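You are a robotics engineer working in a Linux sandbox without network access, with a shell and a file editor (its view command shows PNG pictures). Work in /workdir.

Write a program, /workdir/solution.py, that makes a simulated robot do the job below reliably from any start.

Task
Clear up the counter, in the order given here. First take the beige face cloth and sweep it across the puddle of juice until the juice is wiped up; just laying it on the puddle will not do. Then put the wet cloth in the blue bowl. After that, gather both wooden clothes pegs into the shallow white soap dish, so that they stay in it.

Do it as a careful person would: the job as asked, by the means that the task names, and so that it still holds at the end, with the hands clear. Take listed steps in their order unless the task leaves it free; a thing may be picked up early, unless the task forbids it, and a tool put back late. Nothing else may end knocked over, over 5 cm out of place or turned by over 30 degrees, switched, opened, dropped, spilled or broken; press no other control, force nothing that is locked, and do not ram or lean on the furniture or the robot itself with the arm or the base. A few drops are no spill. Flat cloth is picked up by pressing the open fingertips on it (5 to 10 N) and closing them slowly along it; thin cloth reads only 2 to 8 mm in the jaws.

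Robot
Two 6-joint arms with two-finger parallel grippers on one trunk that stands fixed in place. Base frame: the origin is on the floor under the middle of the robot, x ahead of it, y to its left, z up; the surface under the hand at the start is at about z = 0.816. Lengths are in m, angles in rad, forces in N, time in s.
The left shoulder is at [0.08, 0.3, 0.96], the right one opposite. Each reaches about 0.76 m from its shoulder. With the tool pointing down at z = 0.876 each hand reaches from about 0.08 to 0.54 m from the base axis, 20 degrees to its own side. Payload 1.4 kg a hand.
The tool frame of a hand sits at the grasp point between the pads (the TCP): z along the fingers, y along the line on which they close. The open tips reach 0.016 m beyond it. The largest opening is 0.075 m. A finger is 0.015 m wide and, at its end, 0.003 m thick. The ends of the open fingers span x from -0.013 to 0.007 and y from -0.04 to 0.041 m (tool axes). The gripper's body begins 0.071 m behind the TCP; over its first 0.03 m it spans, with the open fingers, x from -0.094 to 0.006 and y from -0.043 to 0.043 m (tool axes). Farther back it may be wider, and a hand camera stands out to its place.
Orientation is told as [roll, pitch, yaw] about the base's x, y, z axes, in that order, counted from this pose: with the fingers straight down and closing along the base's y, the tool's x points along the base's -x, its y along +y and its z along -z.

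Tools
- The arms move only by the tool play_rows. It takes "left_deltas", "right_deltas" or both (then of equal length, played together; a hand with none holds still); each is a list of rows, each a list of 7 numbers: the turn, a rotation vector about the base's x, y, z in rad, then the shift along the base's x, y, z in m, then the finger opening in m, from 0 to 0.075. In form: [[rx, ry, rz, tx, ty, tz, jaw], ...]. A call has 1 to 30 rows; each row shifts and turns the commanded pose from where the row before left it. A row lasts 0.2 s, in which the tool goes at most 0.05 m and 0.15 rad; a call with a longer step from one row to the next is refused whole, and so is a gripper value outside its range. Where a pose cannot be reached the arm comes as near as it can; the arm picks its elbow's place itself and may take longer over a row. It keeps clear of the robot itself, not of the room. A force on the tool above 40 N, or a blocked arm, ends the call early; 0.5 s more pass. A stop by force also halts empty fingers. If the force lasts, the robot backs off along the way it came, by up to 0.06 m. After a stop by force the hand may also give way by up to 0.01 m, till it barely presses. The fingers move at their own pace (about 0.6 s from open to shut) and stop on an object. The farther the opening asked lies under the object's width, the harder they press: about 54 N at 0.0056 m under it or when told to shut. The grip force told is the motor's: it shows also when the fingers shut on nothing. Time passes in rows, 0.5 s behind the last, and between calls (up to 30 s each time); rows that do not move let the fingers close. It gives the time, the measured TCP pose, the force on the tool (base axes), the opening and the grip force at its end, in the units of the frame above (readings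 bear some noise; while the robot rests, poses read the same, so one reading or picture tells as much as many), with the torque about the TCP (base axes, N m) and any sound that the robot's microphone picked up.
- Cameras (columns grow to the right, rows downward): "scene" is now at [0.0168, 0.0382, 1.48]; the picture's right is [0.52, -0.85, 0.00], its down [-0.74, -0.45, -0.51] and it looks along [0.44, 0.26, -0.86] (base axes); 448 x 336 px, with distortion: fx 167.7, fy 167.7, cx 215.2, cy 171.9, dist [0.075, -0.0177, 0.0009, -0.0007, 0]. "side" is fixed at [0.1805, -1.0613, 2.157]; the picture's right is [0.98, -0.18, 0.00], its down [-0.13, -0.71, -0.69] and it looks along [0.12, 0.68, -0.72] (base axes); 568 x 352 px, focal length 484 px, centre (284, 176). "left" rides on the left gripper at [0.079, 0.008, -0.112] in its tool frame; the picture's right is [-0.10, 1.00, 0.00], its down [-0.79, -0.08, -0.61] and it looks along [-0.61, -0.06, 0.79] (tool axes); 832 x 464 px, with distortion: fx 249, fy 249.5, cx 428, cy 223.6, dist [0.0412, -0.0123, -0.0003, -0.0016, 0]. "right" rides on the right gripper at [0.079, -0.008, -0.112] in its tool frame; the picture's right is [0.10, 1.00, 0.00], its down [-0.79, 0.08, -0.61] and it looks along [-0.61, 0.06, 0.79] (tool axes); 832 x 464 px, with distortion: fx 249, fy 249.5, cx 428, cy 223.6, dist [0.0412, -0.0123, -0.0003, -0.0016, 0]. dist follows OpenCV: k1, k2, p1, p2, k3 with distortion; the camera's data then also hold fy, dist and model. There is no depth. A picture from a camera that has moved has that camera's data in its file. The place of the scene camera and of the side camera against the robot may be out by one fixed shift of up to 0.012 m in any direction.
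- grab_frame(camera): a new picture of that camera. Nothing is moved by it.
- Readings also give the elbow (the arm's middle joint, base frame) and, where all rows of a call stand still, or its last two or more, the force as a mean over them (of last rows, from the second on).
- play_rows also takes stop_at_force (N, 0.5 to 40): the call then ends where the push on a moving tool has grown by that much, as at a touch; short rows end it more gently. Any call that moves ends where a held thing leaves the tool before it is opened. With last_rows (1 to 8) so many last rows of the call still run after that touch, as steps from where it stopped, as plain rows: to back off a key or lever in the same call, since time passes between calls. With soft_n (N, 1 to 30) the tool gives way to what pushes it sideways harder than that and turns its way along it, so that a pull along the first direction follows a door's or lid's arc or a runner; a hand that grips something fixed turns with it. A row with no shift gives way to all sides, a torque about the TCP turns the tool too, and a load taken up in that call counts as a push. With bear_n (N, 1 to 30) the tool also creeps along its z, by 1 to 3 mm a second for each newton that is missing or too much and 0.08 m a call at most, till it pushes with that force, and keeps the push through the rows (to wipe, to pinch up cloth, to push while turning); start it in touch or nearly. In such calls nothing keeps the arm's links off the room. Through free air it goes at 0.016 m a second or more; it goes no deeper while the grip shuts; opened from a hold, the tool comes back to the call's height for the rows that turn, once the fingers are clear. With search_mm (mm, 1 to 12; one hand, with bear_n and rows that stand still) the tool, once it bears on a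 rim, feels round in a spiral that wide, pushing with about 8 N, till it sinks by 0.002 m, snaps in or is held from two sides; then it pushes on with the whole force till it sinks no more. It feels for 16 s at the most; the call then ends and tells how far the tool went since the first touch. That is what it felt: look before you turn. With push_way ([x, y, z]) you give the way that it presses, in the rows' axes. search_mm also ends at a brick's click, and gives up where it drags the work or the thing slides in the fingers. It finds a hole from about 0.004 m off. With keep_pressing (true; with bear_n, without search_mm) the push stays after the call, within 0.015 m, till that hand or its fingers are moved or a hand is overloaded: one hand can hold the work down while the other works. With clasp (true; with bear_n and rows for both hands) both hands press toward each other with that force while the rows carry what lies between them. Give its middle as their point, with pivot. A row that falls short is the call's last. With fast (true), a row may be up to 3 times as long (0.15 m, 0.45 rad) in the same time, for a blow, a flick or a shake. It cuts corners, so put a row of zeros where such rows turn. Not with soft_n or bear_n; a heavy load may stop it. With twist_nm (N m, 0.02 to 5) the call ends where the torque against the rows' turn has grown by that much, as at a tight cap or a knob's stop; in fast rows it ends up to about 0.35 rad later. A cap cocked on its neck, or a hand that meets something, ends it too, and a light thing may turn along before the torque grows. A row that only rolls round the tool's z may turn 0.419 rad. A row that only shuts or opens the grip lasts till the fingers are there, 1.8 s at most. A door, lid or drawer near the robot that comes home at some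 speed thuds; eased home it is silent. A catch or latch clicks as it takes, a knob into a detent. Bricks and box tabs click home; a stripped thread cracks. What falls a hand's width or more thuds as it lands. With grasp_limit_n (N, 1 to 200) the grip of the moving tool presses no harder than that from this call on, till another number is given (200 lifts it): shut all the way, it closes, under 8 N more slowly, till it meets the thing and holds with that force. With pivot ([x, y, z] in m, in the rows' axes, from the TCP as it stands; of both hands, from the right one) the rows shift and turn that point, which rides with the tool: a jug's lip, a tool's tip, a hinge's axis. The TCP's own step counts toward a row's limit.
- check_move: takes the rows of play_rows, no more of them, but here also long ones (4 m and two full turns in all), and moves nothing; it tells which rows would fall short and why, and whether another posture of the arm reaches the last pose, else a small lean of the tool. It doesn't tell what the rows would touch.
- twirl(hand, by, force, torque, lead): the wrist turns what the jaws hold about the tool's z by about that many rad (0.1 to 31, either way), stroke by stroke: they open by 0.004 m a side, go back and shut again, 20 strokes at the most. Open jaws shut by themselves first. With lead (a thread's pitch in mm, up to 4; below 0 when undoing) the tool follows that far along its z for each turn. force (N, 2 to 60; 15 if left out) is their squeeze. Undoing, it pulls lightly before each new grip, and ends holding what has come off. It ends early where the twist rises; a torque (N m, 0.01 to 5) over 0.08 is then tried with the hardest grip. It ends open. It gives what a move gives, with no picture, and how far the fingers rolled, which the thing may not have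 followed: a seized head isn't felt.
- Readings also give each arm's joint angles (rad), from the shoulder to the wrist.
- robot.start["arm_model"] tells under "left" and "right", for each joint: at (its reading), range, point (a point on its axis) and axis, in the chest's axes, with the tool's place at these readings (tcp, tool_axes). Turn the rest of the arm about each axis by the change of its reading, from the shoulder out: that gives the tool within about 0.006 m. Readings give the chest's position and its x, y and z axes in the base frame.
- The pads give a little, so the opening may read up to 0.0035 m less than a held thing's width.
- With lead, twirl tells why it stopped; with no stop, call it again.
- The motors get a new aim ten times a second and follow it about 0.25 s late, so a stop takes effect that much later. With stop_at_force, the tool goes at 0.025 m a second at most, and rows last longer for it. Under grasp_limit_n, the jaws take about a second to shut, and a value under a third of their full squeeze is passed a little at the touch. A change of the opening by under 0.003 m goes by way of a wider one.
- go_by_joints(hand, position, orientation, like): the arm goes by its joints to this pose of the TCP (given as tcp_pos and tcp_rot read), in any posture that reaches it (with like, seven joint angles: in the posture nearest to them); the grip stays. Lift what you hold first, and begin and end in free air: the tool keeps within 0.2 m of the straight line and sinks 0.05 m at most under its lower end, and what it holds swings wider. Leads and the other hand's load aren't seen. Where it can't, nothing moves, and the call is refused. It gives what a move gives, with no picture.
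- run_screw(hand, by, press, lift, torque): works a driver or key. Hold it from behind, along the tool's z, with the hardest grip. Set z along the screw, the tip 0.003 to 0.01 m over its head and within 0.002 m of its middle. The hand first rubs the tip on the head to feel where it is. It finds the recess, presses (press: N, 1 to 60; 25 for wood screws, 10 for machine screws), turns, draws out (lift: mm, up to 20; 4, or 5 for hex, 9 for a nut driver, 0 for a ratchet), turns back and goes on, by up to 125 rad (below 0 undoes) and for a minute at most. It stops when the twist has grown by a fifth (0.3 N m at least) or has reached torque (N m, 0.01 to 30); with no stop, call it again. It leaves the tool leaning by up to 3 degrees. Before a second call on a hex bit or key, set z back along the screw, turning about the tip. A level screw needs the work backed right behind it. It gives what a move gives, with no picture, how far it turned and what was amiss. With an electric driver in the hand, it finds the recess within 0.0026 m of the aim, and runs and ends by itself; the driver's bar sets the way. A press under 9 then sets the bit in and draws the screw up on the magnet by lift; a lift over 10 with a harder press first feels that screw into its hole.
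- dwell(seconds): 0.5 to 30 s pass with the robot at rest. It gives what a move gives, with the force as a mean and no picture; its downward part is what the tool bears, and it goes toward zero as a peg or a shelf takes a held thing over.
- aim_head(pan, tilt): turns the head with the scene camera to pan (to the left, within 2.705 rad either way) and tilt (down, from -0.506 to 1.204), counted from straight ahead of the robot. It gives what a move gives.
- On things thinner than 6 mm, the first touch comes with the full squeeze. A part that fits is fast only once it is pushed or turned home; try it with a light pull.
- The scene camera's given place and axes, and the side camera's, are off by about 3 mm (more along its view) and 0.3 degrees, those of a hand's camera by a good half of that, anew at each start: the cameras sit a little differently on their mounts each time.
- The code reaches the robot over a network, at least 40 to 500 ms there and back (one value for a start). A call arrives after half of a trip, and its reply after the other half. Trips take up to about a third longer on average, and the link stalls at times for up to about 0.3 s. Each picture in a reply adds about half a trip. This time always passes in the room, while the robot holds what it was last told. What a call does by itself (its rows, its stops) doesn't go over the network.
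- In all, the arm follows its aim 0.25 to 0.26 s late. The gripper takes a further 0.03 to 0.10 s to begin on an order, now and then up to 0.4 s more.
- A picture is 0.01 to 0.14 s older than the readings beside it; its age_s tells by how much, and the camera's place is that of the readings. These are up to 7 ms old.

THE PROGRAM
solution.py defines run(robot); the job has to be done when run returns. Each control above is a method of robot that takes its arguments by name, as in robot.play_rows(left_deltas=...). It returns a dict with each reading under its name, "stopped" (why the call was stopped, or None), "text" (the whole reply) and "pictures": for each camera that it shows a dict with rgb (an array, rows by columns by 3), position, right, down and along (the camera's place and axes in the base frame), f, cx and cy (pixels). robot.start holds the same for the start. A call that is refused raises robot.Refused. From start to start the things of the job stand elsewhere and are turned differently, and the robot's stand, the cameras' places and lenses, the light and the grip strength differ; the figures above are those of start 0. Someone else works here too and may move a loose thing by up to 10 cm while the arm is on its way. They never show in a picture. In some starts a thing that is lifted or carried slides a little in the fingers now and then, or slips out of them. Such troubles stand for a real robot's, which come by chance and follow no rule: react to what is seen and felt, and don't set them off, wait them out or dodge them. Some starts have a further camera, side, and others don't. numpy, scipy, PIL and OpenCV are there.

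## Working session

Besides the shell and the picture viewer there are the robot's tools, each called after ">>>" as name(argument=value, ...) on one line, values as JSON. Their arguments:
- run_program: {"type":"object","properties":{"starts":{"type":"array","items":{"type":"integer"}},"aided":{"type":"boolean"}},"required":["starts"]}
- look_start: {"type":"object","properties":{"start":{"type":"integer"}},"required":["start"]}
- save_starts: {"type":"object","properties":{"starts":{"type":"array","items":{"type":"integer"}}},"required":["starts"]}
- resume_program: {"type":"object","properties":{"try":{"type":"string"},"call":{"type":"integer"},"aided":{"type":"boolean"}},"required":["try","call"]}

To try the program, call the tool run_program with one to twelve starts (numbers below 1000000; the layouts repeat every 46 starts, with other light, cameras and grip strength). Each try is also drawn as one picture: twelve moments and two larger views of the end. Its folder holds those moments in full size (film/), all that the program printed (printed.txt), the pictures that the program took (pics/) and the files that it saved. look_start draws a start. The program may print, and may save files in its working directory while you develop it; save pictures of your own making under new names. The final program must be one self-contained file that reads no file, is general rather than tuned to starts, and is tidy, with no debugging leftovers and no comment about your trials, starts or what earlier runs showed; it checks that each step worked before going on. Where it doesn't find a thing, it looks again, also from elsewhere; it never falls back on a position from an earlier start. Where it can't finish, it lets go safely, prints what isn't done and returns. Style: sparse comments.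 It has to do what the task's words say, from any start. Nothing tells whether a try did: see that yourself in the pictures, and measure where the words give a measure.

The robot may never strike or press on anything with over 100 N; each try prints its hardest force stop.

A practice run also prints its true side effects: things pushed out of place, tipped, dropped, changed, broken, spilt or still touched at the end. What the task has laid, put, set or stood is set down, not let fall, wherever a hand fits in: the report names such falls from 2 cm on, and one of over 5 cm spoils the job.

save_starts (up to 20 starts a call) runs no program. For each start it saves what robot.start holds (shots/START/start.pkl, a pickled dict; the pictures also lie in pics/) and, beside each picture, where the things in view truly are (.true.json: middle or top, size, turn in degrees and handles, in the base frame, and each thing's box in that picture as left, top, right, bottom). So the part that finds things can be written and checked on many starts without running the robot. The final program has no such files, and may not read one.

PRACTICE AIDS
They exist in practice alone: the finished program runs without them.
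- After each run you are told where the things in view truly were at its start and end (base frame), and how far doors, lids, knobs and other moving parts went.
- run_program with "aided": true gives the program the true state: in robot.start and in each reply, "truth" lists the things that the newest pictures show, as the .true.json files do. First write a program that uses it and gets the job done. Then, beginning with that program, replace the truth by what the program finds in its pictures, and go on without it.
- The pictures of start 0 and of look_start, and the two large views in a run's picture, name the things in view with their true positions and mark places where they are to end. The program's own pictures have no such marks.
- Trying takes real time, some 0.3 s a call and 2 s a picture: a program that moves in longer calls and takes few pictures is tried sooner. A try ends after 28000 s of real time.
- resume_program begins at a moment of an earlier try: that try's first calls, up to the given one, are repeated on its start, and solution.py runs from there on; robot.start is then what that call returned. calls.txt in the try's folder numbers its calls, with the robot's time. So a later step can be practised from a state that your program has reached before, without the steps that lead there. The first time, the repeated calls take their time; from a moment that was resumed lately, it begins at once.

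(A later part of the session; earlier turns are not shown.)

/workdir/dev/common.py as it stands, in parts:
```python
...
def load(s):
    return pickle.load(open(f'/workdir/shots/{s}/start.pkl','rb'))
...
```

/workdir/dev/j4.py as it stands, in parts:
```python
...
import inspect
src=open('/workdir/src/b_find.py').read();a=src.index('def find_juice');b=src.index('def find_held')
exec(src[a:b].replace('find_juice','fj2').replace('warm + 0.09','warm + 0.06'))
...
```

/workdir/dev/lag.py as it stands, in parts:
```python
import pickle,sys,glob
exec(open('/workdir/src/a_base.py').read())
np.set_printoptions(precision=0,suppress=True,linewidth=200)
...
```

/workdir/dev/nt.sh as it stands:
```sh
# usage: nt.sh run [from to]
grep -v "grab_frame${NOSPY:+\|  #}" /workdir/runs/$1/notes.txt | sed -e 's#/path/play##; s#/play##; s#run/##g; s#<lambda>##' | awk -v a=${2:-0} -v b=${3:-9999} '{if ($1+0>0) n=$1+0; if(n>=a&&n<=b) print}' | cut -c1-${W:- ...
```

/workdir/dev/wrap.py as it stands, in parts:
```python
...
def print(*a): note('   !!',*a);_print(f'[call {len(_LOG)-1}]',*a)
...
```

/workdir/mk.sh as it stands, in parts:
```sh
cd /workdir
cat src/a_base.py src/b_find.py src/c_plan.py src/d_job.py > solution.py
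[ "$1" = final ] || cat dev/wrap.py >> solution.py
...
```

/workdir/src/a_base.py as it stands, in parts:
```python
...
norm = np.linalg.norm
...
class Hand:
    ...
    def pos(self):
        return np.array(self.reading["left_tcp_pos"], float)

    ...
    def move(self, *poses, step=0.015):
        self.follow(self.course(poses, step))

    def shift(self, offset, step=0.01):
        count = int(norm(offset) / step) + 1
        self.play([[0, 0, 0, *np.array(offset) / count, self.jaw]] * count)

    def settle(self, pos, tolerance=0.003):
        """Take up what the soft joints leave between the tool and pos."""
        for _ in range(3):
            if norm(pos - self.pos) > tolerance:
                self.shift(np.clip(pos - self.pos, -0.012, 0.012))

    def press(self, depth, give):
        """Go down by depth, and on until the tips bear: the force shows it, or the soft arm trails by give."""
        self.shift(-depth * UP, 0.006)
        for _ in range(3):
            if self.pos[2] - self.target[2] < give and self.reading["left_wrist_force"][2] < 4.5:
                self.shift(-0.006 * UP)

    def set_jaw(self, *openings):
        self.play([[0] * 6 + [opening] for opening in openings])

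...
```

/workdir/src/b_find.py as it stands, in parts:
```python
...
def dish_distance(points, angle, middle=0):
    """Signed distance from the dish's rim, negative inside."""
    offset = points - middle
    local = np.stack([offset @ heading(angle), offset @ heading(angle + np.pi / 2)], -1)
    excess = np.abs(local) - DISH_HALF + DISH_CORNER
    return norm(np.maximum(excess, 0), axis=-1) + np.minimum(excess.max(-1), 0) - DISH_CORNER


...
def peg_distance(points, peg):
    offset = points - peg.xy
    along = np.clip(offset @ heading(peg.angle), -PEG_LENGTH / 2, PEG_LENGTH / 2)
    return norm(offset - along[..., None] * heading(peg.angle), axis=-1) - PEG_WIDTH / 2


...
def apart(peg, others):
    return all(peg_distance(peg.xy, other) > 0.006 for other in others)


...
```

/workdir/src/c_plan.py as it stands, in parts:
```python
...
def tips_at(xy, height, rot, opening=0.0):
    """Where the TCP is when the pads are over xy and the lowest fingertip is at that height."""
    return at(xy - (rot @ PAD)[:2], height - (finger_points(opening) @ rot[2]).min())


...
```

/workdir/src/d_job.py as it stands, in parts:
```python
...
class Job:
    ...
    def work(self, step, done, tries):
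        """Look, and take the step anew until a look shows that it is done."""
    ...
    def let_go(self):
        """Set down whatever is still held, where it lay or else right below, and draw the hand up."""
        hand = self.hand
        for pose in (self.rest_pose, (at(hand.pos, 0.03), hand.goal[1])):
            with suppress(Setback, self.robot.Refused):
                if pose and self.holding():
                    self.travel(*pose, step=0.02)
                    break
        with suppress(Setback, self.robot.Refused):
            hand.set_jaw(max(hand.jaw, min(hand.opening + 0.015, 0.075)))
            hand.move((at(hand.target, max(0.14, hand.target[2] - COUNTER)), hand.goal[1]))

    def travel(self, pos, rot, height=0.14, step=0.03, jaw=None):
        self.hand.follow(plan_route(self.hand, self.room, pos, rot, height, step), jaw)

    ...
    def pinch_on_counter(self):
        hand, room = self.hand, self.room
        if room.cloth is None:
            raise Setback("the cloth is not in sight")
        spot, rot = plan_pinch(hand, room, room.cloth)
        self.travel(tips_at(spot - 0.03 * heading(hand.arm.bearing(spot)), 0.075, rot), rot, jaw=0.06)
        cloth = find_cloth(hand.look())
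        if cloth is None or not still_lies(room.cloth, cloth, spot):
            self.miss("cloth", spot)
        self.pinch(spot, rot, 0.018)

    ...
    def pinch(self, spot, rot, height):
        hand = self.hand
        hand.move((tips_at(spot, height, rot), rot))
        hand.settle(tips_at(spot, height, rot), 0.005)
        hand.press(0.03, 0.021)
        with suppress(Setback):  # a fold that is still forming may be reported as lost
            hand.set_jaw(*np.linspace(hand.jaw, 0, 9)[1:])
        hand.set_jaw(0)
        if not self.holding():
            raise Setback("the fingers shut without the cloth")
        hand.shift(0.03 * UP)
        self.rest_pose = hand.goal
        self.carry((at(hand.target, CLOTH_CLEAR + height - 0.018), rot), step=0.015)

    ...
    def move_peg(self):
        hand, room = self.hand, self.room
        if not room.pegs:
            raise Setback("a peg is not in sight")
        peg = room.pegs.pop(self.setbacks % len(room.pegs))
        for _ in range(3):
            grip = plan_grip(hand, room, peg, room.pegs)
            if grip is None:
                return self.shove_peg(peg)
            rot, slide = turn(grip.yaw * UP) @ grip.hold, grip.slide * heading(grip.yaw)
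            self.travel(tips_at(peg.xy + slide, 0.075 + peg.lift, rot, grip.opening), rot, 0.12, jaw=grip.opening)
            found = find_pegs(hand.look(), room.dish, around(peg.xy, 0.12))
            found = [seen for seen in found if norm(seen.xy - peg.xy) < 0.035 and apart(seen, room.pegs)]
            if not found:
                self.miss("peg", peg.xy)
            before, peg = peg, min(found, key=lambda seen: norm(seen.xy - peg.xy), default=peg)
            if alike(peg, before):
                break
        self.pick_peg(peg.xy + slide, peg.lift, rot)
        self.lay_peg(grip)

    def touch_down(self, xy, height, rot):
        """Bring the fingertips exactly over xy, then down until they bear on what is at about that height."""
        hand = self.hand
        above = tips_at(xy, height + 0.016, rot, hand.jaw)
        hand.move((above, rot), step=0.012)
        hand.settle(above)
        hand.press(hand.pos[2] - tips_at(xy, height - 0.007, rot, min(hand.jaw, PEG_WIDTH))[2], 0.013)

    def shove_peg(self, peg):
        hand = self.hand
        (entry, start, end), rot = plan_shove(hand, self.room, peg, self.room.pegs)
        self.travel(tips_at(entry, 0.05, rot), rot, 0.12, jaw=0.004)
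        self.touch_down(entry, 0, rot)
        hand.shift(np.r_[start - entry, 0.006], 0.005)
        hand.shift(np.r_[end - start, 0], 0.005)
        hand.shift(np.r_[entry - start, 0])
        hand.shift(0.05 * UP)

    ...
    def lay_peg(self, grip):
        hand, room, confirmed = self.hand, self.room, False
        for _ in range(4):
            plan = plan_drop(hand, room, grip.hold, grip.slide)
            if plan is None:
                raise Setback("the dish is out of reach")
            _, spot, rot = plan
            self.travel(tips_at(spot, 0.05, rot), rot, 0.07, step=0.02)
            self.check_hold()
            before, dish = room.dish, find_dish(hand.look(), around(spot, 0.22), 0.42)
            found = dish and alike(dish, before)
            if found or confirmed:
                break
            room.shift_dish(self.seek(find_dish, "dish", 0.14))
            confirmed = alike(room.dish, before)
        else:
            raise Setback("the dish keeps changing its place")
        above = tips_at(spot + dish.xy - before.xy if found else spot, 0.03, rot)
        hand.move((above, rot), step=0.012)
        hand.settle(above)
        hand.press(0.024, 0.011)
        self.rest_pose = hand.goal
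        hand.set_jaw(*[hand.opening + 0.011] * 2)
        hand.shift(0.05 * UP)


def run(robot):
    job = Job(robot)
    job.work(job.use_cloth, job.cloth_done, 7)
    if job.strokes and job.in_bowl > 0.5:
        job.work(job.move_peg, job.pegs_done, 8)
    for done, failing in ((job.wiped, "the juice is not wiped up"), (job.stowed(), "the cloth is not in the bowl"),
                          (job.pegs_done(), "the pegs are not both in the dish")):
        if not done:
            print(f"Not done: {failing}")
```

>>> run_program(starts=[53,54,57,56,58,59], aided=true)

```text
start 53: the program ran to its end; ended at 233 s after 113 calls; force stops 0; side effects: none; picture: runs/021_start53/film.png
truly, at the start (base frame, m): face cloth middle [0.765, 0.328, 0.82]; small plastic bowl middle [0.519, -0.015, 0.852], turned -67.0 degrees; clothes peg middle [0.457, 0.227, 0.821], turned 88.0 degrees; soap dish middle [0.563, 0.373, 0.828], turned -152.0 degrees; clothes peg middle [0.548, 0.16, 0.821], turned -18.0 degrees; top towel drawer middle [0.593, 0.244, 0.657], slid to 0.0 (shut 0.0, open 0.4); nail brush middle [0.73, 0.13, 0.833], turned -5.0 degrees; sponge middle [0.73, 0.02, 0.832]; left cupboard door middle [0.409, -0.241, 0.443], turned to 0.0 degrees (shut 0.0, open 95.0)
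truly, at the end (base frame, m): face cloth middle [0.52, -0.014, 0.849]; small plastic bowl middle [0.519, -0.015, 0.852], turned -67.0 degrees; clothes peg middle [0.558, 0.365, 0.83], turned -157.0 degrees; soap dish middle [0.56, 0.373, 0.828], turned -152.0 degrees; clothes peg middle [0.546, 0.393, 0.829], turned 28.0 degrees; nail brush middle [0.73, 0.13, 0.833], turned -5.0 degrees; left cupboard door middle [0.409, -0.241, 0.443], turned to 0.0 degrees (shut 0.0, open 95.0)
truly, parts that move: top towel drawer slides from 0 (shut) to 400 (open) mm: 0 at the start, 0 to 0 on the way, 0 at the end; left cupboard door turns from 0 (shut) to 95 (open) degrees: 0 at the start, 0 to 0 on the way, 0 at the end; shower gel bottle flip lid turns from 0 (shut) to 150 (open) degrees: -0 at the start, -0 to -0 on the way, -0 at the end; conditioner bottle flip lid turns from 0 (shut) to 150 (open) degrees: -0 at the start, -0 to -0 on the way, -0 at the end; cream cleaner flip lid turns from 0 (shut) to 150 (open) degrees: -0 at the start, -0 to -0 on the way, -0 at the end; second towel drawer slides from 0 (shut) to 400 (open) mm: 0 at the start, 0 to 0 on the way, 0 at the end; spray bottle trigger turns from 0 (shut) to 20 (open) degrees: -0 at the start, -0 to -0 on the way, -0 at the end

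start 54: the program ran to its end; ended at 242 s after 95 calls; force stops 0; side effects: none; picture: runs/021_start54/film.png
truly, at the start (base frame, m): face cloth middle [0.765, 0.328, 0.82]; small plastic bowl middle [0.495, -0.056, 0.852], turned 1.0 degrees; clothes peg middle [0.425, 0.256, 0.821], turned 104.0 degrees; soap dish middle [0.459, 0.39, 0.828], turned -82.0 degrees; clothes peg middle [0.405, 0.092, 0.821], turned -152.0 degrees; top towel drawer middle [0.593, 0.244, 0.657], slid to 0.0 (shut 0.0, open 0.4); nail brush middle [0.73, 0.13, 0.833], turned -5.0 degrees; sponge middle [0.73, 0.02, 0.832]; left cupboard door middle [0.409, -0.241, 0.443], turned to 0.0 degrees (shut 0.0, open 95.0)
truly, at the end (base frame, m): face cloth middle [0.483, -0.05, 0.85]; small plastic bowl middle [0.495, -0.056, 0.852], turned 1.0 degrees; clothes peg middle [0.473, 0.389, 0.83], turned -102.0 degrees; soap dish middle [0.459, 0.392, 0.828], turned -82.0 degrees; clothes peg middle [0.446, 0.391, 0.832], turned -100.0 degrees; nail brush middle [0.73, 0.13, 0.833], turned -5.0 degrees; left cupboard door middle [0.409, -0.241, 0.443], turned to 0.0 degrees (shut 0.0, open 95.0)
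truly, parts that move: top towel drawer slides from 0 (shut) to 400 (open) mm: 0 at the start, 0 to 0 on the way, 0 at the end; left cupboard door turns from 0 (shut) to 95 (open) degrees: 0 at the start, 0 to 0 on the way, 0 at the end; shower gel bottle flip lid turns from 0 (shut) to 150 (open) degrees: -0 at the start, -0 to -0 on the way, -0 at the end; conditioner bottle flip lid turns from 0 (shut) to 150 (open) degrees: -0 at the start, -0 to -0 on the way, -0 at the end; cream cleaner flip lid turns from 0 (shut) to 150 (open) degrees: -0 at the start, -0 to -0 on the way, -0 at the end; second towel drawer slides from 0 (shut) to 400 (open) mm: 0 at the start, 0 to 0 on the way, 0 at the end; spray bottle trigger turns from 0 (shut) to 20 (open) degrees: -0 at the start, -0 to -0 on the way, -0 at the end

start 57: the program ran to its end; ended at 239 s after 94 calls; force stops 0; side effects: none; picture: runs/021_start57/film.png
truly, at the start (base frame, m): face cloth middle [0.765, 0.378, 0.82]; small plastic bowl middle [0.507, 0.03, 0.852], turned 97.0 degrees; clothes peg middle [0.427, 0.313, 0.821], turned 56.0 degrees; soap dish middle [0.528, 0.505, 0.828], turned -96.0 degrees; clothes peg middle [0.511, 0.212, 0.821], turned -176.0 degrees; top towel drawer middle [0.593, 0.294, 0.657], slid to 0.0 (shut 0.0, open 0.4); nail brush middle [0.73, 0.18, 0.833], turned -5.0 degrees; sponge middle [0.73, 0.07, 0.832]
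truly, at the end (base frame, m): face cloth middle [0.499, 0.025, 0.848]; small plastic bowl middle [0.507, 0.03, 0.852], turned 97.0 degrees; clothes peg middle [0.53, 0.452, 0.843], turned 83.0 degrees; soap dish middle [0.528, 0.505, 0.828], turned -97.0 degrees; clothes peg middle [0.543, 0.51, 0.835], turned -96.0 degrees
truly, parts that move: top towel drawer slides from 0 (shut) to 400 (open) mm: 0 at the start, 0 to 0 on the way, 0 at the end; shower gel bottle flip lid turns from 0 (shut) to 150 (open) degrees: -0 at the start, -0 to -0 on the way, -0 at the end; conditioner bottle flip lid turns from 0 (shut) to 150 (open) degrees: -0 at the start, -0 to -0 on the way, -0 at the end; cream cleaner flip lid turns from 0 (shut) to 150 (open) degrees: -0 at the start, -0 to -0 on the way, -0 at the end; second towel drawer slides from 0 (shut) to 400 (open) mm: 0 at the start, 0 to 0 on the way, 0 at the end; spray bottle trigger turns from 0 (shut) to 20 (open) degrees: -0 at the start, -0 to -0 on the way, -0 at the end

start 56: the program ran to its end; ended at 260 s after 120 calls; force stops 0; side effects: none; picture: runs/021_start56/film.png
truly, at the start (base frame, m): face cloth middle [0.765, 0.328, 0.82]; small plastic bowl middle [0.526, -0.022, 0.852], turned -3.0 degrees; clothes peg middle [0.409, 0.218, 0.821], turned 40.0 degrees; soap dish middle [0.49, 0.403, 0.828], turned 154.0 degrees; clothes peg middle [0.446, 0.127, 0.821], turned -89.0 degrees; top towel drawer middle [0.593, 0.244, 0.657], slid to 0.0 (shut 0.0, open 0.4); nail brush middle [0.73, 0.13, 0.833], turned -5.0 degrees; sponge middle [0.73, 0.02, 0.832]; left cupboard door middle [0.409, -0.241, 0.443], turned to 0.0 degrees (shut 0.0, open 95.0)
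truly, at the end (base frame, m): face cloth middle [0.521, -0.029, 0.85]; small plastic bowl middle [0.526, -0.022, 0.852], turned -3.0 degrees; clothes peg middle [0.483, 0.406, 0.83], turned -17.0 degrees; soap dish middle [0.491, 0.41, 0.828], turned 152.0 degrees; clothes peg middle [0.503, 0.43, 0.829], turned -26.0 degrees; nail brush middle [0.73, 0.13, 0.833], turned -5.0 degrees; left cupboard door middle [0.409, -0.241, 0.443], turned to 0.0 degrees (shut 0.0, open 95.0)
truly, parts that move: top towel drawer slides from 0 (shut) to 400 (open) mm: 0 at the start, 0 to 0 on the way, 0 at the end; left cupboard door turns from 0 (shut) to 95 (open) degrees: 0 at the start, 0 to 0 on the way, 0 at the end; shower gel bottle flip lid turns from 0 (shut) to 150 (open) degrees: -0 at the start, -0 to -0 on the way, -0 at the end; conditioner bottle flip lid turns from 0 (shut) to 150 (open) degrees: -0 at the start, -0 to -0 on the way, -0 at the end; cream cleaner flip lid turns from 0 (shut) to 150 (open) degrees: -0 at the start, -0 to -0 on the way, -0 at the end; second towel drawer slides from 0 (shut) to 400 (open) mm: 0 at the start, 0 to 0 on the way, 0 at the end
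[call 73] Setback: the peg is not seen where it was

start 58: the program ran to its end; ended at 443 s after 191 calls; force stops 0; side effects: none; picture: runs/021_start58/film.png
truly, at the start (base frame, m): face cloth middle [0.715, 0.378, 0.82]; small plastic bowl middle [0.452, 0.013, 0.852], turned -71.0 degrees; clothes peg middle [0.379, 0.379, 0.821], turned 21.0 degrees; soap dish middle [0.455, 0.513, 0.828], turned 73.0 degrees; clothes peg middle [0.452, 0.168, 0.821], turned -53.0 degrees; top towel drawer middle [0.543, 0.294, 0.657], slid to 0.0 (shut 0.0, open 0.4); nail brush middle [0.68, 0.18, 0.833], turned -5.0 degrees; sponge middle [0.68, 0.07, 0.832]
truly, at the end (base frame, m): face cloth middle [0.464, 0.026, 0.852]; small plastic bowl middle [0.452, 0.013, 0.852], turned -72.0 degrees; clothes peg middle [0.463, 0.504, 0.83], turned 64.0 degrees; soap dish middle [0.455, 0.513, 0.828], turned 73.0 degrees; clothes peg middle [0.413, 0.181, 0.821], turned -41.0 degrees; nail brush middle [0.68, 0.18, 0.833], turned -5.0 degrees; sponge middle [0.68, 0.07, 0.832]
truly, parts that move: top towel drawer slides from 0 (shut) to 400 (open) mm: 0 at the start, 0 to 0 on the way, 0 at the end; shower gel bottle flip lid turns from 0 (shut) to 150 (open) degrees: -0 at the start, -0 to -0 on the way, -0 at the end; conditioner bottle flip lid turns from 0 (shut) to 150 (open) degrees: -0 at the start, -0 to -0 on the way, -0 at the end; cream cleaner flip lid turns from 0 (shut) to 150 (open) degrees: -0 at the start, -0 to -0 on the way, -0 at the end; second towel drawer slides from 0 (shut) to 400 (open) mm: 0 at the start, 0 to 0 on the way, 0 at the end; spray bottle trigger turns from 0 (shut) to 20 (open) degrees: -0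 at the start, -0 to -0 on the way, -0 at the end
[call 81] Setback: the fingers did not shut on the peg alone
[call 104] Setback: the fingers did not shut on the peg alone
[call 126] Setback: the fingers did not shut on the peg alone
[call 135] Setback: the peg is not seen where it was
[call 159] Setback: the peg is not seen where it was
[call 191] Not done: the pegs are not both in the dish

start 59: the program ran to its end; ended at 377 s after 171 calls; force stops 0; side effects: soap dish was pushed out of place; picture: runs/021_start59/film.png
truly, at the start (base frame, m): face cloth middle [0.765, 0.328, 0.82]; small plastic bowl middle [0.541, -0.021, 0.852], turned 18.0 degrees; clothes peg middle [0.425, 0.325, 0.821], turned -139.0 degrees; soap dish middle [0.426, 0.435, 0.828], turned 88.0 degrees; clothes peg middle [0.411, 0.208, 0.821], turned -54.0 degrees; top towel drawer middle [0.593, 0.244, 0.657], slid to 0.0 (shut 0.0, open 0.4); nail brush middle [0.73, 0.13, 0.833], turned -5.0 degrees; sponge middle [0.73, 0.02, 0.832]; left cupboard door middle [0.409, -0.241, 0.443], turned to 0.0 degrees (shut 0.0, open 95.0)
truly, at the end (base frame, m): face cloth middle [0.552, -0.01, 0.85]; small plastic bowl middle [0.541, -0.021, 0.852], turned 18.0 degrees; clothes peg middle [0.436, 0.486, 0.83], turned -174.0 degrees; soap dish middle [0.43, 0.471, 0.828], turned 38.0 degrees; clothes peg middle [0.419, 0.459, 0.83], turned 3.0 degrees; nail brush middle [0.73, 0.13, 0.833], turned -5.0 degrees; left cupboard door middle [0.409, -0.241, 0.443], turned to 0.0 degrees (shut 0.0, open 95.0); top towel drawer middle [0.593, 0.244, 0.657], slid to 0.0 (shut 0.0, open 0.4)
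truly, parts that move: top towel drawer slides from 0 (shut) to 400 (open) mm: 0 at the start, 0 to 0 on the way, 0 at the end; left cupboard door turns from 0 (shut) to 95 (open) degrees: 0 at the start, 0 to 0 on the way, 0 at the end; shower gel bottle flip lid turns from 0 (shut) to 150 (open) degrees: -0 at the start, -0 to -0 on the way, -0 at the end; conditioner bottle flip lid turns from 0 (shut) to 150 (open) degrees: -0 at the start, -0 to -0 on the way, -0 at the end; cream cleaner flip lid turns from 0 (shut) to 150 (open) degrees: -0 at the start, -0 to -0 on the way, -0 at the end; second towel drawer slides from 0 (shut) to 400 (open) mm: 0 at the start, 0 to 0 on the way, 0 at the end; spray bottle trigger turns from 0 (shut) to 20 (open) degrees: -0 at the start, -0 to -0 on the way, -0 at the end
[call 50] Setback: the fingers did not shut on the peg alone
[call 86] Setback: the peg is not seen where it was
[call 100] Setback: the fingers did not shut on the peg alone
```

```bash
cd /workdir; echo 57; W=190 sh dev/nt.sh 021_start57 60 | grep "survey in\|!!\|pick_peg/set\|shove_peg/sh\|find_pegs"; echo 58; W=190 sh dev/nt.sh 021_start58 66 | grep "survey in\|!!\|pick_peg/set\|shove_peg/sh" | sed 's/survey in.*loose/loose/'; echo 59;  W=230 sh dev/nt.sh 021_start59 86 | grep -v "look_from\|find_bowl\|find_juice"| sed 's/survey in.*dish/dish/'
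```

```text
57
   # find_pegs [[0.512, 0.212, -3.081, 0.0]]
   # find_pegs []
   # find_pegs [[0.515, 0.209, -3.067, 0.0]]
   # find_pegs [[0.531, 0.456, 2.093, 0.022], [0.509, 0.218, -3.07, 0.0]]
   = survey in_bowl 1.0 wiped True dish [0.532, 0.51, 1.466, 0.724] bowl [0.51, 0.03, 0.071, 0.595] loose [[0.512, 0.212, -3.081, 0.0], [0.531, 0.456, 2.093, 0.022]] laid []
   # find_pegs [[0.513, 0.209, -3.075, 0.0]]
73 188.7 move_peg/pick_peg/set_jaw [0.5078, 0.2086, 0.8364] [  3. -23.   1.] F [0.4, -0.2, 6.5] jaw 0.0112 49.8 
   # find_pegs [[0.545, 0.505, 1.361, 0.009], [0.541, 0.473, 1.466, 0.022]]
   # find_pegs [[0.545, 0.501, 1.361, 0.009], [0.541, 0.472, 1.466, 0.022]]
   # find_pegs [[0.544, 0.507, 1.361, 0.009], [0.541, 0.466, 1.466, 0.022]]
   # find_pegs []
   # find_pegs [[0.541, 0.505, 1.361, 0.009], [0.55, 0.469, 1.466, 0.009]]
   = survey in_bowl 1.0 wiped True dish [0.53, 0.51, 1.396, 0.736] bowl [0.51, 0.03, 0.071, 0.587] loose [] laid [[0.541, 0.505, 1.361, 0.009], [0.55, 0.469, 1.466, 0.009]]
58
   = loose [[0.454, 0.166, 2.409, 0.0]] laid []
80 195.1 move_peg/pick_peg/set_jaw [0.451, 0.1717, 0.8304] [ -4. -19. -37.] F [-0.2, -0.9, 4.7] jaw 0.023 53.6 
81 196.3 move_peg/pick_peg/set_jaw [0.4537, 0.1733, 0.8305] [ -3. -19. -37.] F [-0.1, -0.2, 4.0] jaw 0.038 0.1 
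   !! Setback: the fingers did not shut on the peg alone
   = loose [[0.455, 0.167, 2.513, 0.0]] laid []
103 258.2 move_peg/pick_peg/set_jaw [0.4526, 0.1735, 0.8287] [ -5. -29. -31.] F [-1.1, 0.1, 6.3] jaw 0.0226 54.5 
104 259.4 move_peg/pick_peg/set_jaw [0.455, 0.1744, 0.8286] [ -5. -30. -31.] F [-0.8, 0.6, 5.4] jaw 0.038 0.0 
   !! Setback: the fingers did not shut on the peg alone
   = loose [[0.463, 0.166, 2.618, 0.0]] laid []
125 314.9 move_peg/pick_peg/set_jaw [0.4662, 0.1716, 0.8394] [ -4. -20. -25.] F [-0.2, -1.0, 7.7] jaw 0.0002 40.4 
126 316.2 move_peg/pick_peg/set_jaw [0.4673, 0.1721, 0.8395] [ -4. -20. -25.] F [-0.5, 0.2, 7.1] jaw 0.0152 0.2 
   !! Setback: the fingers did not shut on the peg alone
   = loose [[0.436, 0.167, 2.513, 0.0], [0.468, 0.163, 2.513, 0.0]] laid []
   !! Setback: the peg is not seen where it was
   = loose [[0.45, 0.161, 2.618, 0.0], [0.467, 0.169, 2.618, 0.0]] laid []
149 365.1 move_peg/shove_peg/shift [0.4924, 0.1233, 0.8322] [-1.  2. 64.] F [6.2, -2.1, 4.1] jaw 0.0038 0.0 
150 368.1 move_peg/shove_peg/shift [0.4555, 0.1431, 0.832] [-3.  2. 65.] F [7.4, -2.8, 1.5] jaw 0.0038 0.1 
151 369.2 move_peg/shove_peg/shift [0.4517, 0.1437, 0.8317] [-1.  3. 65.] F [-3.6, 0.8, 1.3] jaw 0.0039 0.1 
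152 371.0 move_peg/shove_peg/shift [0.4412, 0.1468, 0.8674] [ 3.  3. 65.] F [-0.5, 0.2, -1.5] jaw 0.0039 0.1 
   = loose [[0.412, 0.185, 2.409, 0.0], [0.464, 0.167, 2.618, 0.0]] laid []
   !! Setback: the peg is not seen where it was
   = loose [[0.41, 0.187, 2.409, 0.0], [0.468, 0.166, 2.618, 0.0]] laid []
173 413.4 move_peg/pick_peg/set_jaw [0.4632, 0.1686, 0.8283] [ -5. -29. -25.] F [-0.2, 0.0, 5.3] jaw 0.0107 54.1 
   = loose [[0.413, 0.181, 2.421, 0.0]] laid [[0.463, 0.51, 1.117, 0.009]]
   !! Not done: the pegs are not both in the dish
59
87 198.3 work/let_go/set_jaw [0.4829, 0.1849, 0.9189] [-21. -31. -61.] F [-3.3, -0.2, -0.5] jaw 0.0551 0.0 
88 199.7 let_go/move/follow [0.4837, 0.1841, 0.9515] [-17. -34. -63.] F [10.8, 0.3, 2.9] jaw 0.0551 0.0 
   # find_dish [0.432, 0.432, 1.536, 0.763]
   # find_pegs []
   # find_dish [0.434, 0.434, 1.536, 0.656]
   # find_pegs [[0.467, 0.168, 2.199, 0.0], [0.481, 0.183, 2.199, 0.0]]
   = dish [0.432, 0.432, 1.536, 0.763] bowl [0.562, -0.044, 0.064, 0.468] loose [[0.467, 0.168, 2.199, 0.0], [0.481, 0.183, 2.199, 0.0]] laid []
94 216.9 move_peg/travel/follow [0.4587, 0.1682, 0.9216] [ 28. -32. -43.] F [0.6, 0.1, 2.3] jaw 0.0403 0.2 
   # find_pegs [[0.467, 0.16, 2.199, 0.0], [0.484, 0.173, 2.304, 0.0]]
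96 220.1 touch_down/move/follow [0.459, 0.1586, 0.8631] [ 29. -32. -43.] F [0.7, 0.5, 1.5] jaw 0.0403 0.0 
97 220.9 touch_down/settle/shift [0.4567, 0.1613, 0.8567] [ 29. -32. -43.] F [2.0, -1.2, 1.2] jaw 0.0403 0.1 
98 222.6 touch_down/press/shift [0.4569, 0.161, 0.8493] [ 30. -32. -44.] F [-7.9, 0.6, 15.7] jaw 0.0396 0.0 
99 224.2 move_peg/pick_peg/set_jaw [0.466, 0.1556, 0.85] [ 31. -34. -44.] F [-4.2, 0.4, 9.8] jaw 0.0 46.0 
100 225.4 move_peg/pick_peg/set_jaw [0.4677, 0.154, 0.8469] [ 31. -35. -44.] F [-2.4, 0.3, 6.9] jaw 0.0151 0.3 
   !! Setback: the fingers did not shut on the peg alone
101 226.9 work/let_go/set_jaw [0.4701, 0.155, 0.8502] [ 32. -35. -45.] F [-1.4, 1.1, 3.3] jaw 0.0296 0.1 ["left hand out of reach, approached as far as the arm can: row 1 (row 1: the arm can't take that pose from this"]
   # find_dish [0.432, 0.432, 1.536, 0.766]
   # find_pegs []
   # find_dish [0.434, 0.434, 1.536, 0.731]
   # find_pegs [[0.472, 0.175, 2.513, 0.0], [0.489, 0.184, 2.409, 0.0]]
   = dish [0.432, 0.432, 1.536, 0.766] bowl [0.554, -0.038, 0.071, 0.481] loose [[0.472, 0.175, 2.513, 0.0], [0.489, 0.184, 2.409, 0.0]] laid []
107 247.5 shove_peg/travel/follow [0.5152, 0.1475, 0.8617] [-7. -3. 49.] F [6.3, -0.7, 2.3] jaw 0.0042 0.0 
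108 248.8 touch_down/move/follow [0.5142, 0.1483, 0.8339] [-6. -2. 49.] F [-2.4, 1.5, 4.5] jaw 0.0043 0.8 
109 249.8 touch_down/settle/shift [0.5239, 0.1443, 0.8359] [-5. -1. 48.] F [-11.8, 2.8, 1.1] jaw 0.0042 0.0 
110 250.9 touch_down/settle/shift [0.5328, 0.1435, 0.849] [-5. -2. 49.] F [-14.0, 3.2, -1.0] jaw 0.0042 0.0 
111 251.8 touch_down/settle/shift [0.5268, 0.1434, 0.8391] [-4. -1. 49.] F [13.2, -3.5, 0.2] jaw 0.0042 0.1 
112 253.0 touch_down/press/shift [0.5292, 0.1429, 0.8354] [-5. -1. 48.] F [12.3, -1.9, 3.5] jaw 0.0042 0.3 
113 253.8 touch_down/press/shift [0.5294, 0.1438, 0.8343] [-5. -1. 49.] F [7.1, -1.9, 6.0] jaw 0.0042 0.4 
114 255.1 move_peg/shove_peg/shift [0.5285, 0.1462, 0.8354] [-6. -2. 49.] F [7.6, -2.1, 2.6] jaw 0.0039 0.0 
115 257.9 move_peg/shove_peg/shift [0.4929, 0.1781, 0.8351] [-8. -2. 49.] F [0.8, -2.4, 0.9] jaw 0.0039 0.0 
116 258.9 move_peg/shove_peg/shift [0.4871, 0.1791, 0.8338] [-5. -1. 49.] F [-4.3, 1.6, 0.3] jaw 0.0039 0.0 
117 260.8 move_peg/shove_peg/shift [0.4852, 0.1804, 0.8698] [-4. -0. 49.] F [-2.2, 0.5, -3.2] jaw 0.0039 0.1 
   # find_dish [0.434, 0.43, 1.536, 0.756]
   # find_pegs []
   # find_dish [0.434, 0.434, 1.536, 0.754]
   # find_pegs [[0.462, 0.203, 2.409, 0.0], [0.473, 0.17, 2.409, 0.0]]
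   = dish [0.434, 0.43, 1.536, 0.756] bowl [0.554, -0.038, 0.071, 0.477] loose [[0.462, 0.203, 2.409, 0.0], [0.473, 0.17, 2.409, 0.0]] laid []
123 277.0 move_peg/travel/follow [0.4769, 0.1616, 0.8841] [  1.  -4. -41.] F [-2.9, -0.2, 1.5] jaw 0.04 0.1 
   # find_pegs [[0.454, 0.201, 2.409, 0.0], [0.462, 0.172, 2.409, 0.0]]
125 280.1 touch_down/move/follow [0.466, 0.1633, 0.8324] [  1.  -3. -41.] F [7.6, -3.4, 5.3] jaw 0.04 0.0 
126 281.1 touch_down/settle/shift [0.4741, 0.1606, 0.8355] [  1.  -3. -41.] F [-4.7, 1.7, -0.3] jaw 0.0398 0.1 
127 282.1 touch_down/settle/shift [0.4796, 0.157, 0.8486] [  1.  -4. -41.] F [-6.2, 2.5, -0.9] jaw 0.0398 0.2 
128 283.6 touch_down/press/shift [0.4798, 0.1565, 0.8328] [  1.  -4. -41.] F [-1.2, 0.4, 3.3] jaw 0.0398 0.0 
129 284.4 touch_down/press/shift [0.48, 0.1565, 0.8325] [  1.  -4. -41.] F [3.6, -0.9, 6.5] jaw 0.0398 0.0 
130 286.1 move_peg/pick_peg/set_jaw [0.4806, 0.1562, 0.8325] [  1.  -4. -41.] F [-4.4, 1.9, 4.0] jaw 0.011 59.2 
131 287.9 move_peg/pick_peg/shift [0.4777, 0.157, 0.8606] [  1.  -3. -41.] F [-6.3, 2.6, -2.5] jaw 0.011 60.4 
132 291.9 lay_peg/travel/follow [0.416, 0.3564, 0.8608] [  1. -10. -78.] F [3.0, -14.3, 8.1] jaw 0.011 60.2 
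   # find_dish None
   # find_dish [0.442, 0.466, 0.698, 0.721]
136 305.3 lay_peg/travel/follow [0.4429, 0.4627, 0.8601] [ 1. -4.  6.] F [-1.4, -0.7, 0.6] jaw 0.011 60.2 
   # find_dish [0.436, 0.476, 0.768, 0.553]
138 307.4 lay_peg/move/follow [0.4432, 0.4723, 0.8438] [ 1. -5.  6.] F [4.4, -0.8, 2.2] jaw 0.011 60.3 
139 308.5 lay_peg/settle/shift [0.4412, 0.4682, 0.8515] [ 1. -4.  6.] F [-3.5, -0.9, -0.1] jaw 0.011 60.2 
140 309.5 lay_peg/settle/shift [0.4475, 0.4678, 0.8608] [ 0. -4.  6.] F [-6.8, -1.7, -0.2] jaw 0.011 59.8 
141 311.1 lay_peg/press/shift [0.4482, 0.4676, 0.8415] [ 1. -4.  6.] F [-3.0, -1.6, 1.6] jaw 0.011 60.0 
142 312.0 lay_peg/press/shift [0.4486, 0.4672, 0.841] [ 1. -4.  6.] F [0.5, 1.3, 5.1] jaw 0.011 59.4 
143 313.2 _hl/lay_peg/set_jaw [0.4486, 0.4669, 0.8414] [ 1. -4.  6.] F [-1.5, 0.2, 3.8] jaw 0.022 0.0 
144 315.0 _hl/lay_peg/shift [0.4457, 0.4647, 0.871] [ 0. -2.  6.] F [-1.6, -0.5, -1.7] jaw 0.022 0.1 
   # find_dish [0.44, 0.466, 0.698, 0.695]
   # find_pegs [[0.432, 0.455, -3.038, 0.009]]
   # find_dish [0.438, 0.468, 0.698, 0.669]
   # find_pegs [[0.43, 0.456, -3.042, 0.009], [0.461, 0.205, 2.398, 0.0]]
   = dish [0.44, 0.466, 0.698, 0.695] bowl [0.554, -0.04, 0.071, 0.47] loose [[0.461, 0.205, 2.398, 0.0]] laid [[0.43, 0.456, -3.042, 0.009]]
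150 343.3 move_peg/travel/follow [0.4461, 0.2128, 0.885] [  1.  -4. -42.] F [1.1, -1.0, 2.1] jaw 0.0399 0.1 
   # find_pegs [[0.454, 0.205, 2.396, 0.0]]
152 345.3 touch_down/move/follow [0.4402, 0.2138, 0.8323] [  1.  -4. -42.] F [2.7, -0.5, 5.8] jaw 0.0399 0.0 
153 346.3 touch_down/settle/shift [0.4457, 0.2102, 0.8346] [  1.  -3. -42.] F [-6.6, 2.6, -0.3] jaw 0.04 0.0 
154 347.4 touch_down/settle/shift [0.4538, 0.2069, 0.8479] [  1.  -4. -42.] F [-4.6, 1.8, -0.4] jaw 0.04 0.2 
155 348.8 touch_down/press/shift [0.4578, 0.2054, 0.8325] [  1.  -4. -42.] F [0.7, 0.3, 5.3] jaw 0.04 0.0 
156 350.4 move_peg/pick_peg/set_jaw [0.4587, 0.2054, 0.8323] [  2.  -4. -42.] F [3.8, -0.9, 5.2] jaw 0.0113 60.0 
157 352.3 move_peg/pick_peg/shift [0.4518, 0.2076, 0.8638] [  1.  -2. -42.] F [3.2, -0.1, -3.3] jaw 0.0113 59.9 
158 356.5 lay_peg/travel/follow [0.4291, 0.4843, 0.8586] [16. -4.  6.] F [-3.1, -1.1, 0.9] jaw 0.0112 59.7 
   # find_dish [0.434, 0.476, 0.698, 0.556]
160 358.6 lay_peg/move/follow [0.4308, 0.4929, 0.8445] [16. -5.  6.] F [2.9, -0.5, 4.5] jaw 0.0112 59.9 
161 359.7 lay_peg/settle/shift [0.4332, 0.4915, 0.8494] [16. -4.  6.] F [-6.1, -1.1, -0.8] jaw 0.0112 59.9 
162 360.7 lay_peg/settle/shift [0.4395, 0.489, 0.8633] [16. -4.  6.] F [-5.6, -0.9, -0.2] jaw 0.0112 59.9 
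163 362.3 lay_peg/press/shift [0.4412, 0.4884, 0.8444] [16. -5.  6.] F [4.5, 1.2, 3.4] jaw 0.0112 60.0 
164 363.2 lay_peg/press/shift [0.441, 0.4891, 0.8441] [16. -4.  6.] F [2.7, 0.1, 6.4] jaw 0.0112 59.8 
165 364.4 _hl/lay_peg/set_jaw [0.4408, 0.4923, 0.8455] [18. -4.  6.] F [-0.6, 0.7, 5.6] jaw 0.022 0.2 
166 366.2 _hl/lay_peg/shift [0.4355, 0.4883, 0.872] [16. -3.  6.] F [1.1, -0.2, -1.9] jaw 0.022 0.0 
   # find_dish [0.438, 0.466, 0.698, 0.677]
   # find_pegs [[0.429, 0.457, 0.105, 0.009], [0.434, 0.48, 0.209, 0.009]]
   # find_dish [0.428, 0.464, 0.698, 0.647]
   # find_pegs [[0.432, 0.459, 0.105, 0.009], [0.445, 0.483, 0.209, 0.009]]
   = dish [0.438, 0.466, 0.698, 0.677] bowl [0.558, -0.04, 0.071, 0.513] loose [] laid [[0.432, 0.459, 0.105, 0.009], [0.445, 0.483, 0.209, 0.009]]
```

```bash
cd /workdir && python3 - <<'EOF'
p='src/a_base.py';s=open(p).read()
old=s[s.index("    def settle(self"):s.index("    def press(self")]
new='''    def approach(self, pos, rot, tolerance=0.003):
        """Go to a nearby pose and take up what the soft joints leave between the tool and pos."""
        self.move((pos + np.clip(self.target - self.pos, -0.025, 0.025), rot), step=0.012)
        for _ in range(3):
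            if norm(pos - self.pos) > tolerance:
                self.shift(np.clip(pos - self.pos, -0.012, 0.012))

'''
s=s.replace(old,new);open(p,'w').write(s)
p='src/b_find.py';s=open(p).read()
s=s.replace("    return all(peg_distance(peg.xy, other) > 0.006 for other in others)","    return all(peg_distance(peg.xy, other) > 0.006 or norm(peg.xy - other.xy) > 0.025 for other in others)")
open(p,'w').write(s)
p='src/d_job.py';s=open(p).read()
s=s.replace("""        hand.move((tips_at(spot, height, rot), rot))
        hand.settle(tips_at(spot, height, rot), 0.005)
""","""        hand.approach(tips_at(spot, height, rot), rot, 0.005)
""")
s=s.replace("""        above = tips_at(xy, height + 0.016, rot, hand.jaw)
        hand.move((above, rot), step=0.012)
        hand.settle(above)
""","""        hand.approach(tips_at(xy, height + 0.016, rot, hand.jaw), rot)
""")
s=s.replace("""        above = tips_at(spot + dish.xy - before.xy if found else spot, 0.03, rot)
        hand.move((above, rot), step=0.012)
        hand.settle(above)
""","""        hand.approach(tips_at(spot + dish.xy - before.xy if found else spot, 0.03, rot), rot)
""")
s=s.replace("self.travel(tips_at(spot, 0.05, rot), rot, 0.07, step=0.02)","self.travel(tips_at(spot, 0.07, rot), rot, 0.11, step=0.02)")
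s=s.replace("self.travel(tips_at(entry, 0.05, rot), rot, 0.12, jaw=0.004)","self.travel(tips_at(entry, 0.07, rot), rot, 0.12, jaw=0.004)")
s=s.replace("""        peg = room.pegs.pop(self.setbacks % len(room.pegs))
""","""        room.pegs.sort(key=lambda peg: -peg.lift)
        peg = room.pegs.pop(self.setbacks % len(room.pegs))
""")
s=s.replace("""        hand = self.hand
        self.touch_down(xy, height, rot)
        hand.set_jaw(0.02, 0, 0)
        if not 0.0085 < hand.opening < 0.0135:
""","""        hand, room = self.hand, self.room
        self.touch_down(xy, height, rot)
        hand.set_jaw(0.02, 0, 0)
        both = 0.02 < hand.opening < 0.025 and not room.laid and dish_distance(xy, room.dish.angle, room.dish.xy) > 0.03
        if not (0.0085 < hand.opening < 0.0135 or both):
""")
s=s.replace("job.work(job.move_peg, job.pegs_done, 8)","job.work(job.move_peg, job.pegs_done, 12)")
open(p,'w').write(s)
EOF
grep -n "settle" src/*.py; for r in 020_start59 021_start59; do W=150 sh dev/nt.sh $r 44 60 | grep -v "look_from\|find_bowl\|find_juice\|find_dish\|survey in"; done; python3 dev/pm.py 2>&1 | tail -1; cat dev/lag.py | head -20
```

```text
45 125.3 move_peg/travel/follow [0.4183, 0.2055, 0.9138] [  3. -14. -53.] F [1.8, -1.1, 2.5] jaw 0.0401 0.0 
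   # find_pegs [[0.413, 0.197, 2.195]]
47 127.4 touch_down/move/follow [0.4143, 0.2036, 0.854] [  3. -14. -54.] F [0.3, 0.5, 2.3] jaw 0.0401 0.0 
48 128.2 touch_down/settle/shift [0.4093, 0.2007, 0.8478] [  3. -13. -53.] F [0.4, 1.4, 1.8] jaw 0.0401 0.0 
49 129.6 touch_down/press/shift [0.4098, 0.1991, 0.8357] [  3. -14. -54.] F [2.4, 0.3, 10.0] jaw 0.0401 0.1 
50 131.3 move_peg/pick_peg/set_jaw [0.4081, 0.1968, 0.8354] [  2. -14. -53.] F [1.2, -0.5, 8.2] jaw 0.0001 45.9 
51 132.5 move_peg/pick_peg/set_jaw [0.4127, 0.1991, 0.836] [  4. -14. -54.] F [1.3, 0.3, 8.6] jaw 0.0153 0.0 
   !! Setback: the fingers did not shut on the peg alone
52 134.0 work/let_go/set_jaw [0.4145, 0.201, 0.8379] [  5. -14. -54.] F [-0.2, 0.8, 1.6] jaw 0.0296 0.1 
53 136.6 let_go/move/follow [0.4068, 0.2011, 0.9492] [  2. -12. -53.] F [0.1, 0.3, -2.6] jaw 0.0296 0.2 
   # find_pegs [[0.428, 0.14, 2.061], [0.429, 0.319, -2.432]]
   # find_pegs [[0.428, 0.14, 2.055], [0.43, 0.319, -2.434]]
59 152.3 move_peg/travel/follow [0.4276, 0.3145, 0.9133] [ -2. -14.  41.] F [0.1, 0.5, 0.8] jaw 0.0398 0.0 
   # find_pegs [[0.43, 0.326, -2.436]]
44 120.8 move_peg/travel/follow [0.4137, 0.2022, 0.9141] [  3. -14. -54.] F [1.2, -0.8, 1.9] jaw 0.0401 0.0 
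   # find_pegs [[0.413, 0.197, 2.193, 0.0]]
46 122.9 touch_down/move/follow [0.4094, 0.2009, 0.854] [  3. -14. -54.] F [0.1, -0.8, 2.2] jaw 0.0401 0.0 
47 123.7 touch_down/settle/shift [0.4106, 0.2009, 0.8505] [  3. -14. -54.] F [0.0, -0.2, 1.5] jaw 0.0401 0.0 
48 125.4 touch_down/press/shift [0.4112, 0.2006, 0.8355] [  3. -14. -54.] F [-0.2, 0.5, 8.0] jaw 0.0401 0.0 
49 126.8 move_peg/pick_peg/set_jaw [0.4099, 0.1983, 0.8352] [  3. -14. -53.] F [-3.7, 1.0, 8.4] jaw 0.0001 46.7 
50 128.0 move_peg/pick_peg/set_jaw [0.4146, 0.2003, 0.8359] [  4. -14. -54.] F [0.5, -0.1, 8.3] jaw 0.015 0.1 
   !! Setback: the fingers did not shut on the peg alone
51 129.6 work/let_go/set_jaw [0.4143, 0.2012, 0.8374] [  4. -14. -54.] F [-2.4, 1.4, -0.3] jaw 0.0302 0.0 
52 132.3 let_go/move/follow [0.4089, 0.2026, 0.9497] [  2. -13. -53.] F [-0.5, 1.3, -3.0] jaw 0.0302 0.1 
   # find_pegs [[0.463, 0.169, 2.194, 0.0], [0.429, 0.319, -2.433, 0.0]]
   # find_pegs [[0.463, 0.169, 2.188, 0.0], [0.43, 0.32, -2.435, 0.0]]
58 147.1 move_peg/travel/follow [0.4247, 0.3132, 0.9135] [ -3. -14.  41.] F [-1.2, 0.6, 1.2] jaw 0.0399 0.0 
   # find_pegs [[0.431, 0.326, -2.436, 0.0]]
60 149.2 touch_down/move/follow [0.4278, 0.3206, 0.8552] [ -3. -14.  42.] F [0.3, -0.5, 3.3] jaw 0.0399 0.0 
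import pickle,sys,glob
exec(open('/workdir/src/a_base.py').read())
np.set_printoptions(precision=0,suppress=True,linewidth=200)
def data(f):
    L=pickle.load(open(f,'rb'))
    s=L[0][-1];A=Arm(s['arm_model']['left'],np.array(s['chest position']));A.low[2]=.05;A.high+=.03
    rr=lambda r:(np.array(r['left_tcp_pos']),Rotation.from_euler('xyz',r['left_tcp_rot']).as_matrix()@DOWN)
    p,R=rr(s);qr0=A.solve(p,R);qc0=qr0;D=[]
    for n,k,r in L[1:]:
        if n!='play_rows': continue
        for row in k['left_deltas']: p=p+row[3:6];R=turn(row[:3])@R
        qc=A.solve(p,R);qr=A.solve(*rr(r))
        D.append((qc-qc0,qr-qr0,qc-qr,np.r_[rr(r)[0]-p,0,0,0],qr));qr0=qr;qc0=qc
    return np.array(D)
if __name__=='__main__':
  for f in sorted(glob.glob(f'/workdir/runs/{sys.argv[1]}*/log.pkl')):
    D=data(f)*1e3;print(f,'xyz err mean',D[:,3,:3].mean(0),'sd',D[:,3,:3].std(0))
    for j in range(6):
        up=D[:,1,j]>15;dn=D[:,1,j]<-15
        print(j,'up %.0f+-%.0f  down %.0f+-%.0f'%(D[up,2,j].mean(),D[up,2,j].std(),D[dn,2,j].mean(),D[dn,2,j].std()),end=' | ')
```

```bash
cd /workdir; grep -l "out of reach\|stopped in" runs/01[3-9]*/notes.txt runs/02*/notes.txt; for d in runs/017* runs/019* runs/02*; do echo -n "$(basename $d | cut -c10-): "; grep "look_from/set_jaw" $d/notes.txt | head -9 | sed 's/.*set_jaw \[\([^]]*\)\].*/\1/' | awk -F, '{printf "%+d/%+d ",($1-.32)*1000,($3-1.04)*1000}'; echo; done | paste - - | column -t -s$'\t'; grep -h "out of reach" runs/021_start59/notes.txt | cut -c1-300; python3 - <<'EOF'
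import pickle
L=pickle.load(open('/workdir/runs/021_start59/log.pkl','rb'));print(L[101][2]['text'][:900]);print(L[100][2]['left_joint angles'],L[0][2]['arm_model']['left']['range'])
EOF
```

```text
runs/013_start58/notes.txt
runs/015_start47/notes.txt
runs/020_start54/notes.txt
runs/021_start59/notes.txt
101 226.9 work/let_go/set_jaw/play [0.4701, 0.155, 0.8502] [ 32. -35. -45.] F [-1.4, 1.1, 3.3] jaw 0.0296 0.1 ["left hand out of reach, approached as far as the arm can: row 1 (row 1: the arm can't take that pose from this"]
time_s: 226.9
left_tcp_pos: [0.4701, 0.155, 0.8502]
left_tcp_rot: [0.552, -0.613, -0.778]
left_wrist_force: [-1.4, 1.1, 3.3]
left_mean force: [-0.88, -0.06, 2.46]
left_wrist_torque: [-0.09, 0.06, -0.03]
left_opening: 0.0296
left_finger_force: 0.1
left_joint angles: [0.506, 0.375, 0.0, 2.115, -0.072, 1.953, -0.239]
left_elbow: [0.1628, 0.2449, 1.2073]
left hand out of reach, approached as far as the arm can: row 1 (row 1: the arm can't take that pose from this posture; short by 0.0 m and 0.07 rad)
right_tcp_pos: [0.3979, -0.2988, 0.8845]
right_tcp_rot: [0.009, -0.003, 0.003]
right_wrist_force: [0.8, 0.6, -0.7]
right_mean force: [0.04, -0.41, 0.28]
right_wrist_torque: [0.02, -0.02, -0.01]
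right_opening: 0.0751
right_finger_force: 0.0
right_joint angles: [0.0, 0.468, 0.0, 1.628, 1.042, 1.562, -0.003]
right_elbow: [0.1986, -0.2977, 1.1958]
left joints allow a turn about the tool's z of: [1.7
[0.504, 0.379, 0.0, 2.119, -0.066, 1.939, -0.237] [[-2.58309, 3.01942], [-1.53589, 2.05949], [0.0, 0.0], [0.03491, 3.05433], [-1.53589, 1.53589], [0.03491, 3.10669], [-2.05949, 2.05949]]bash: column: command not found
```

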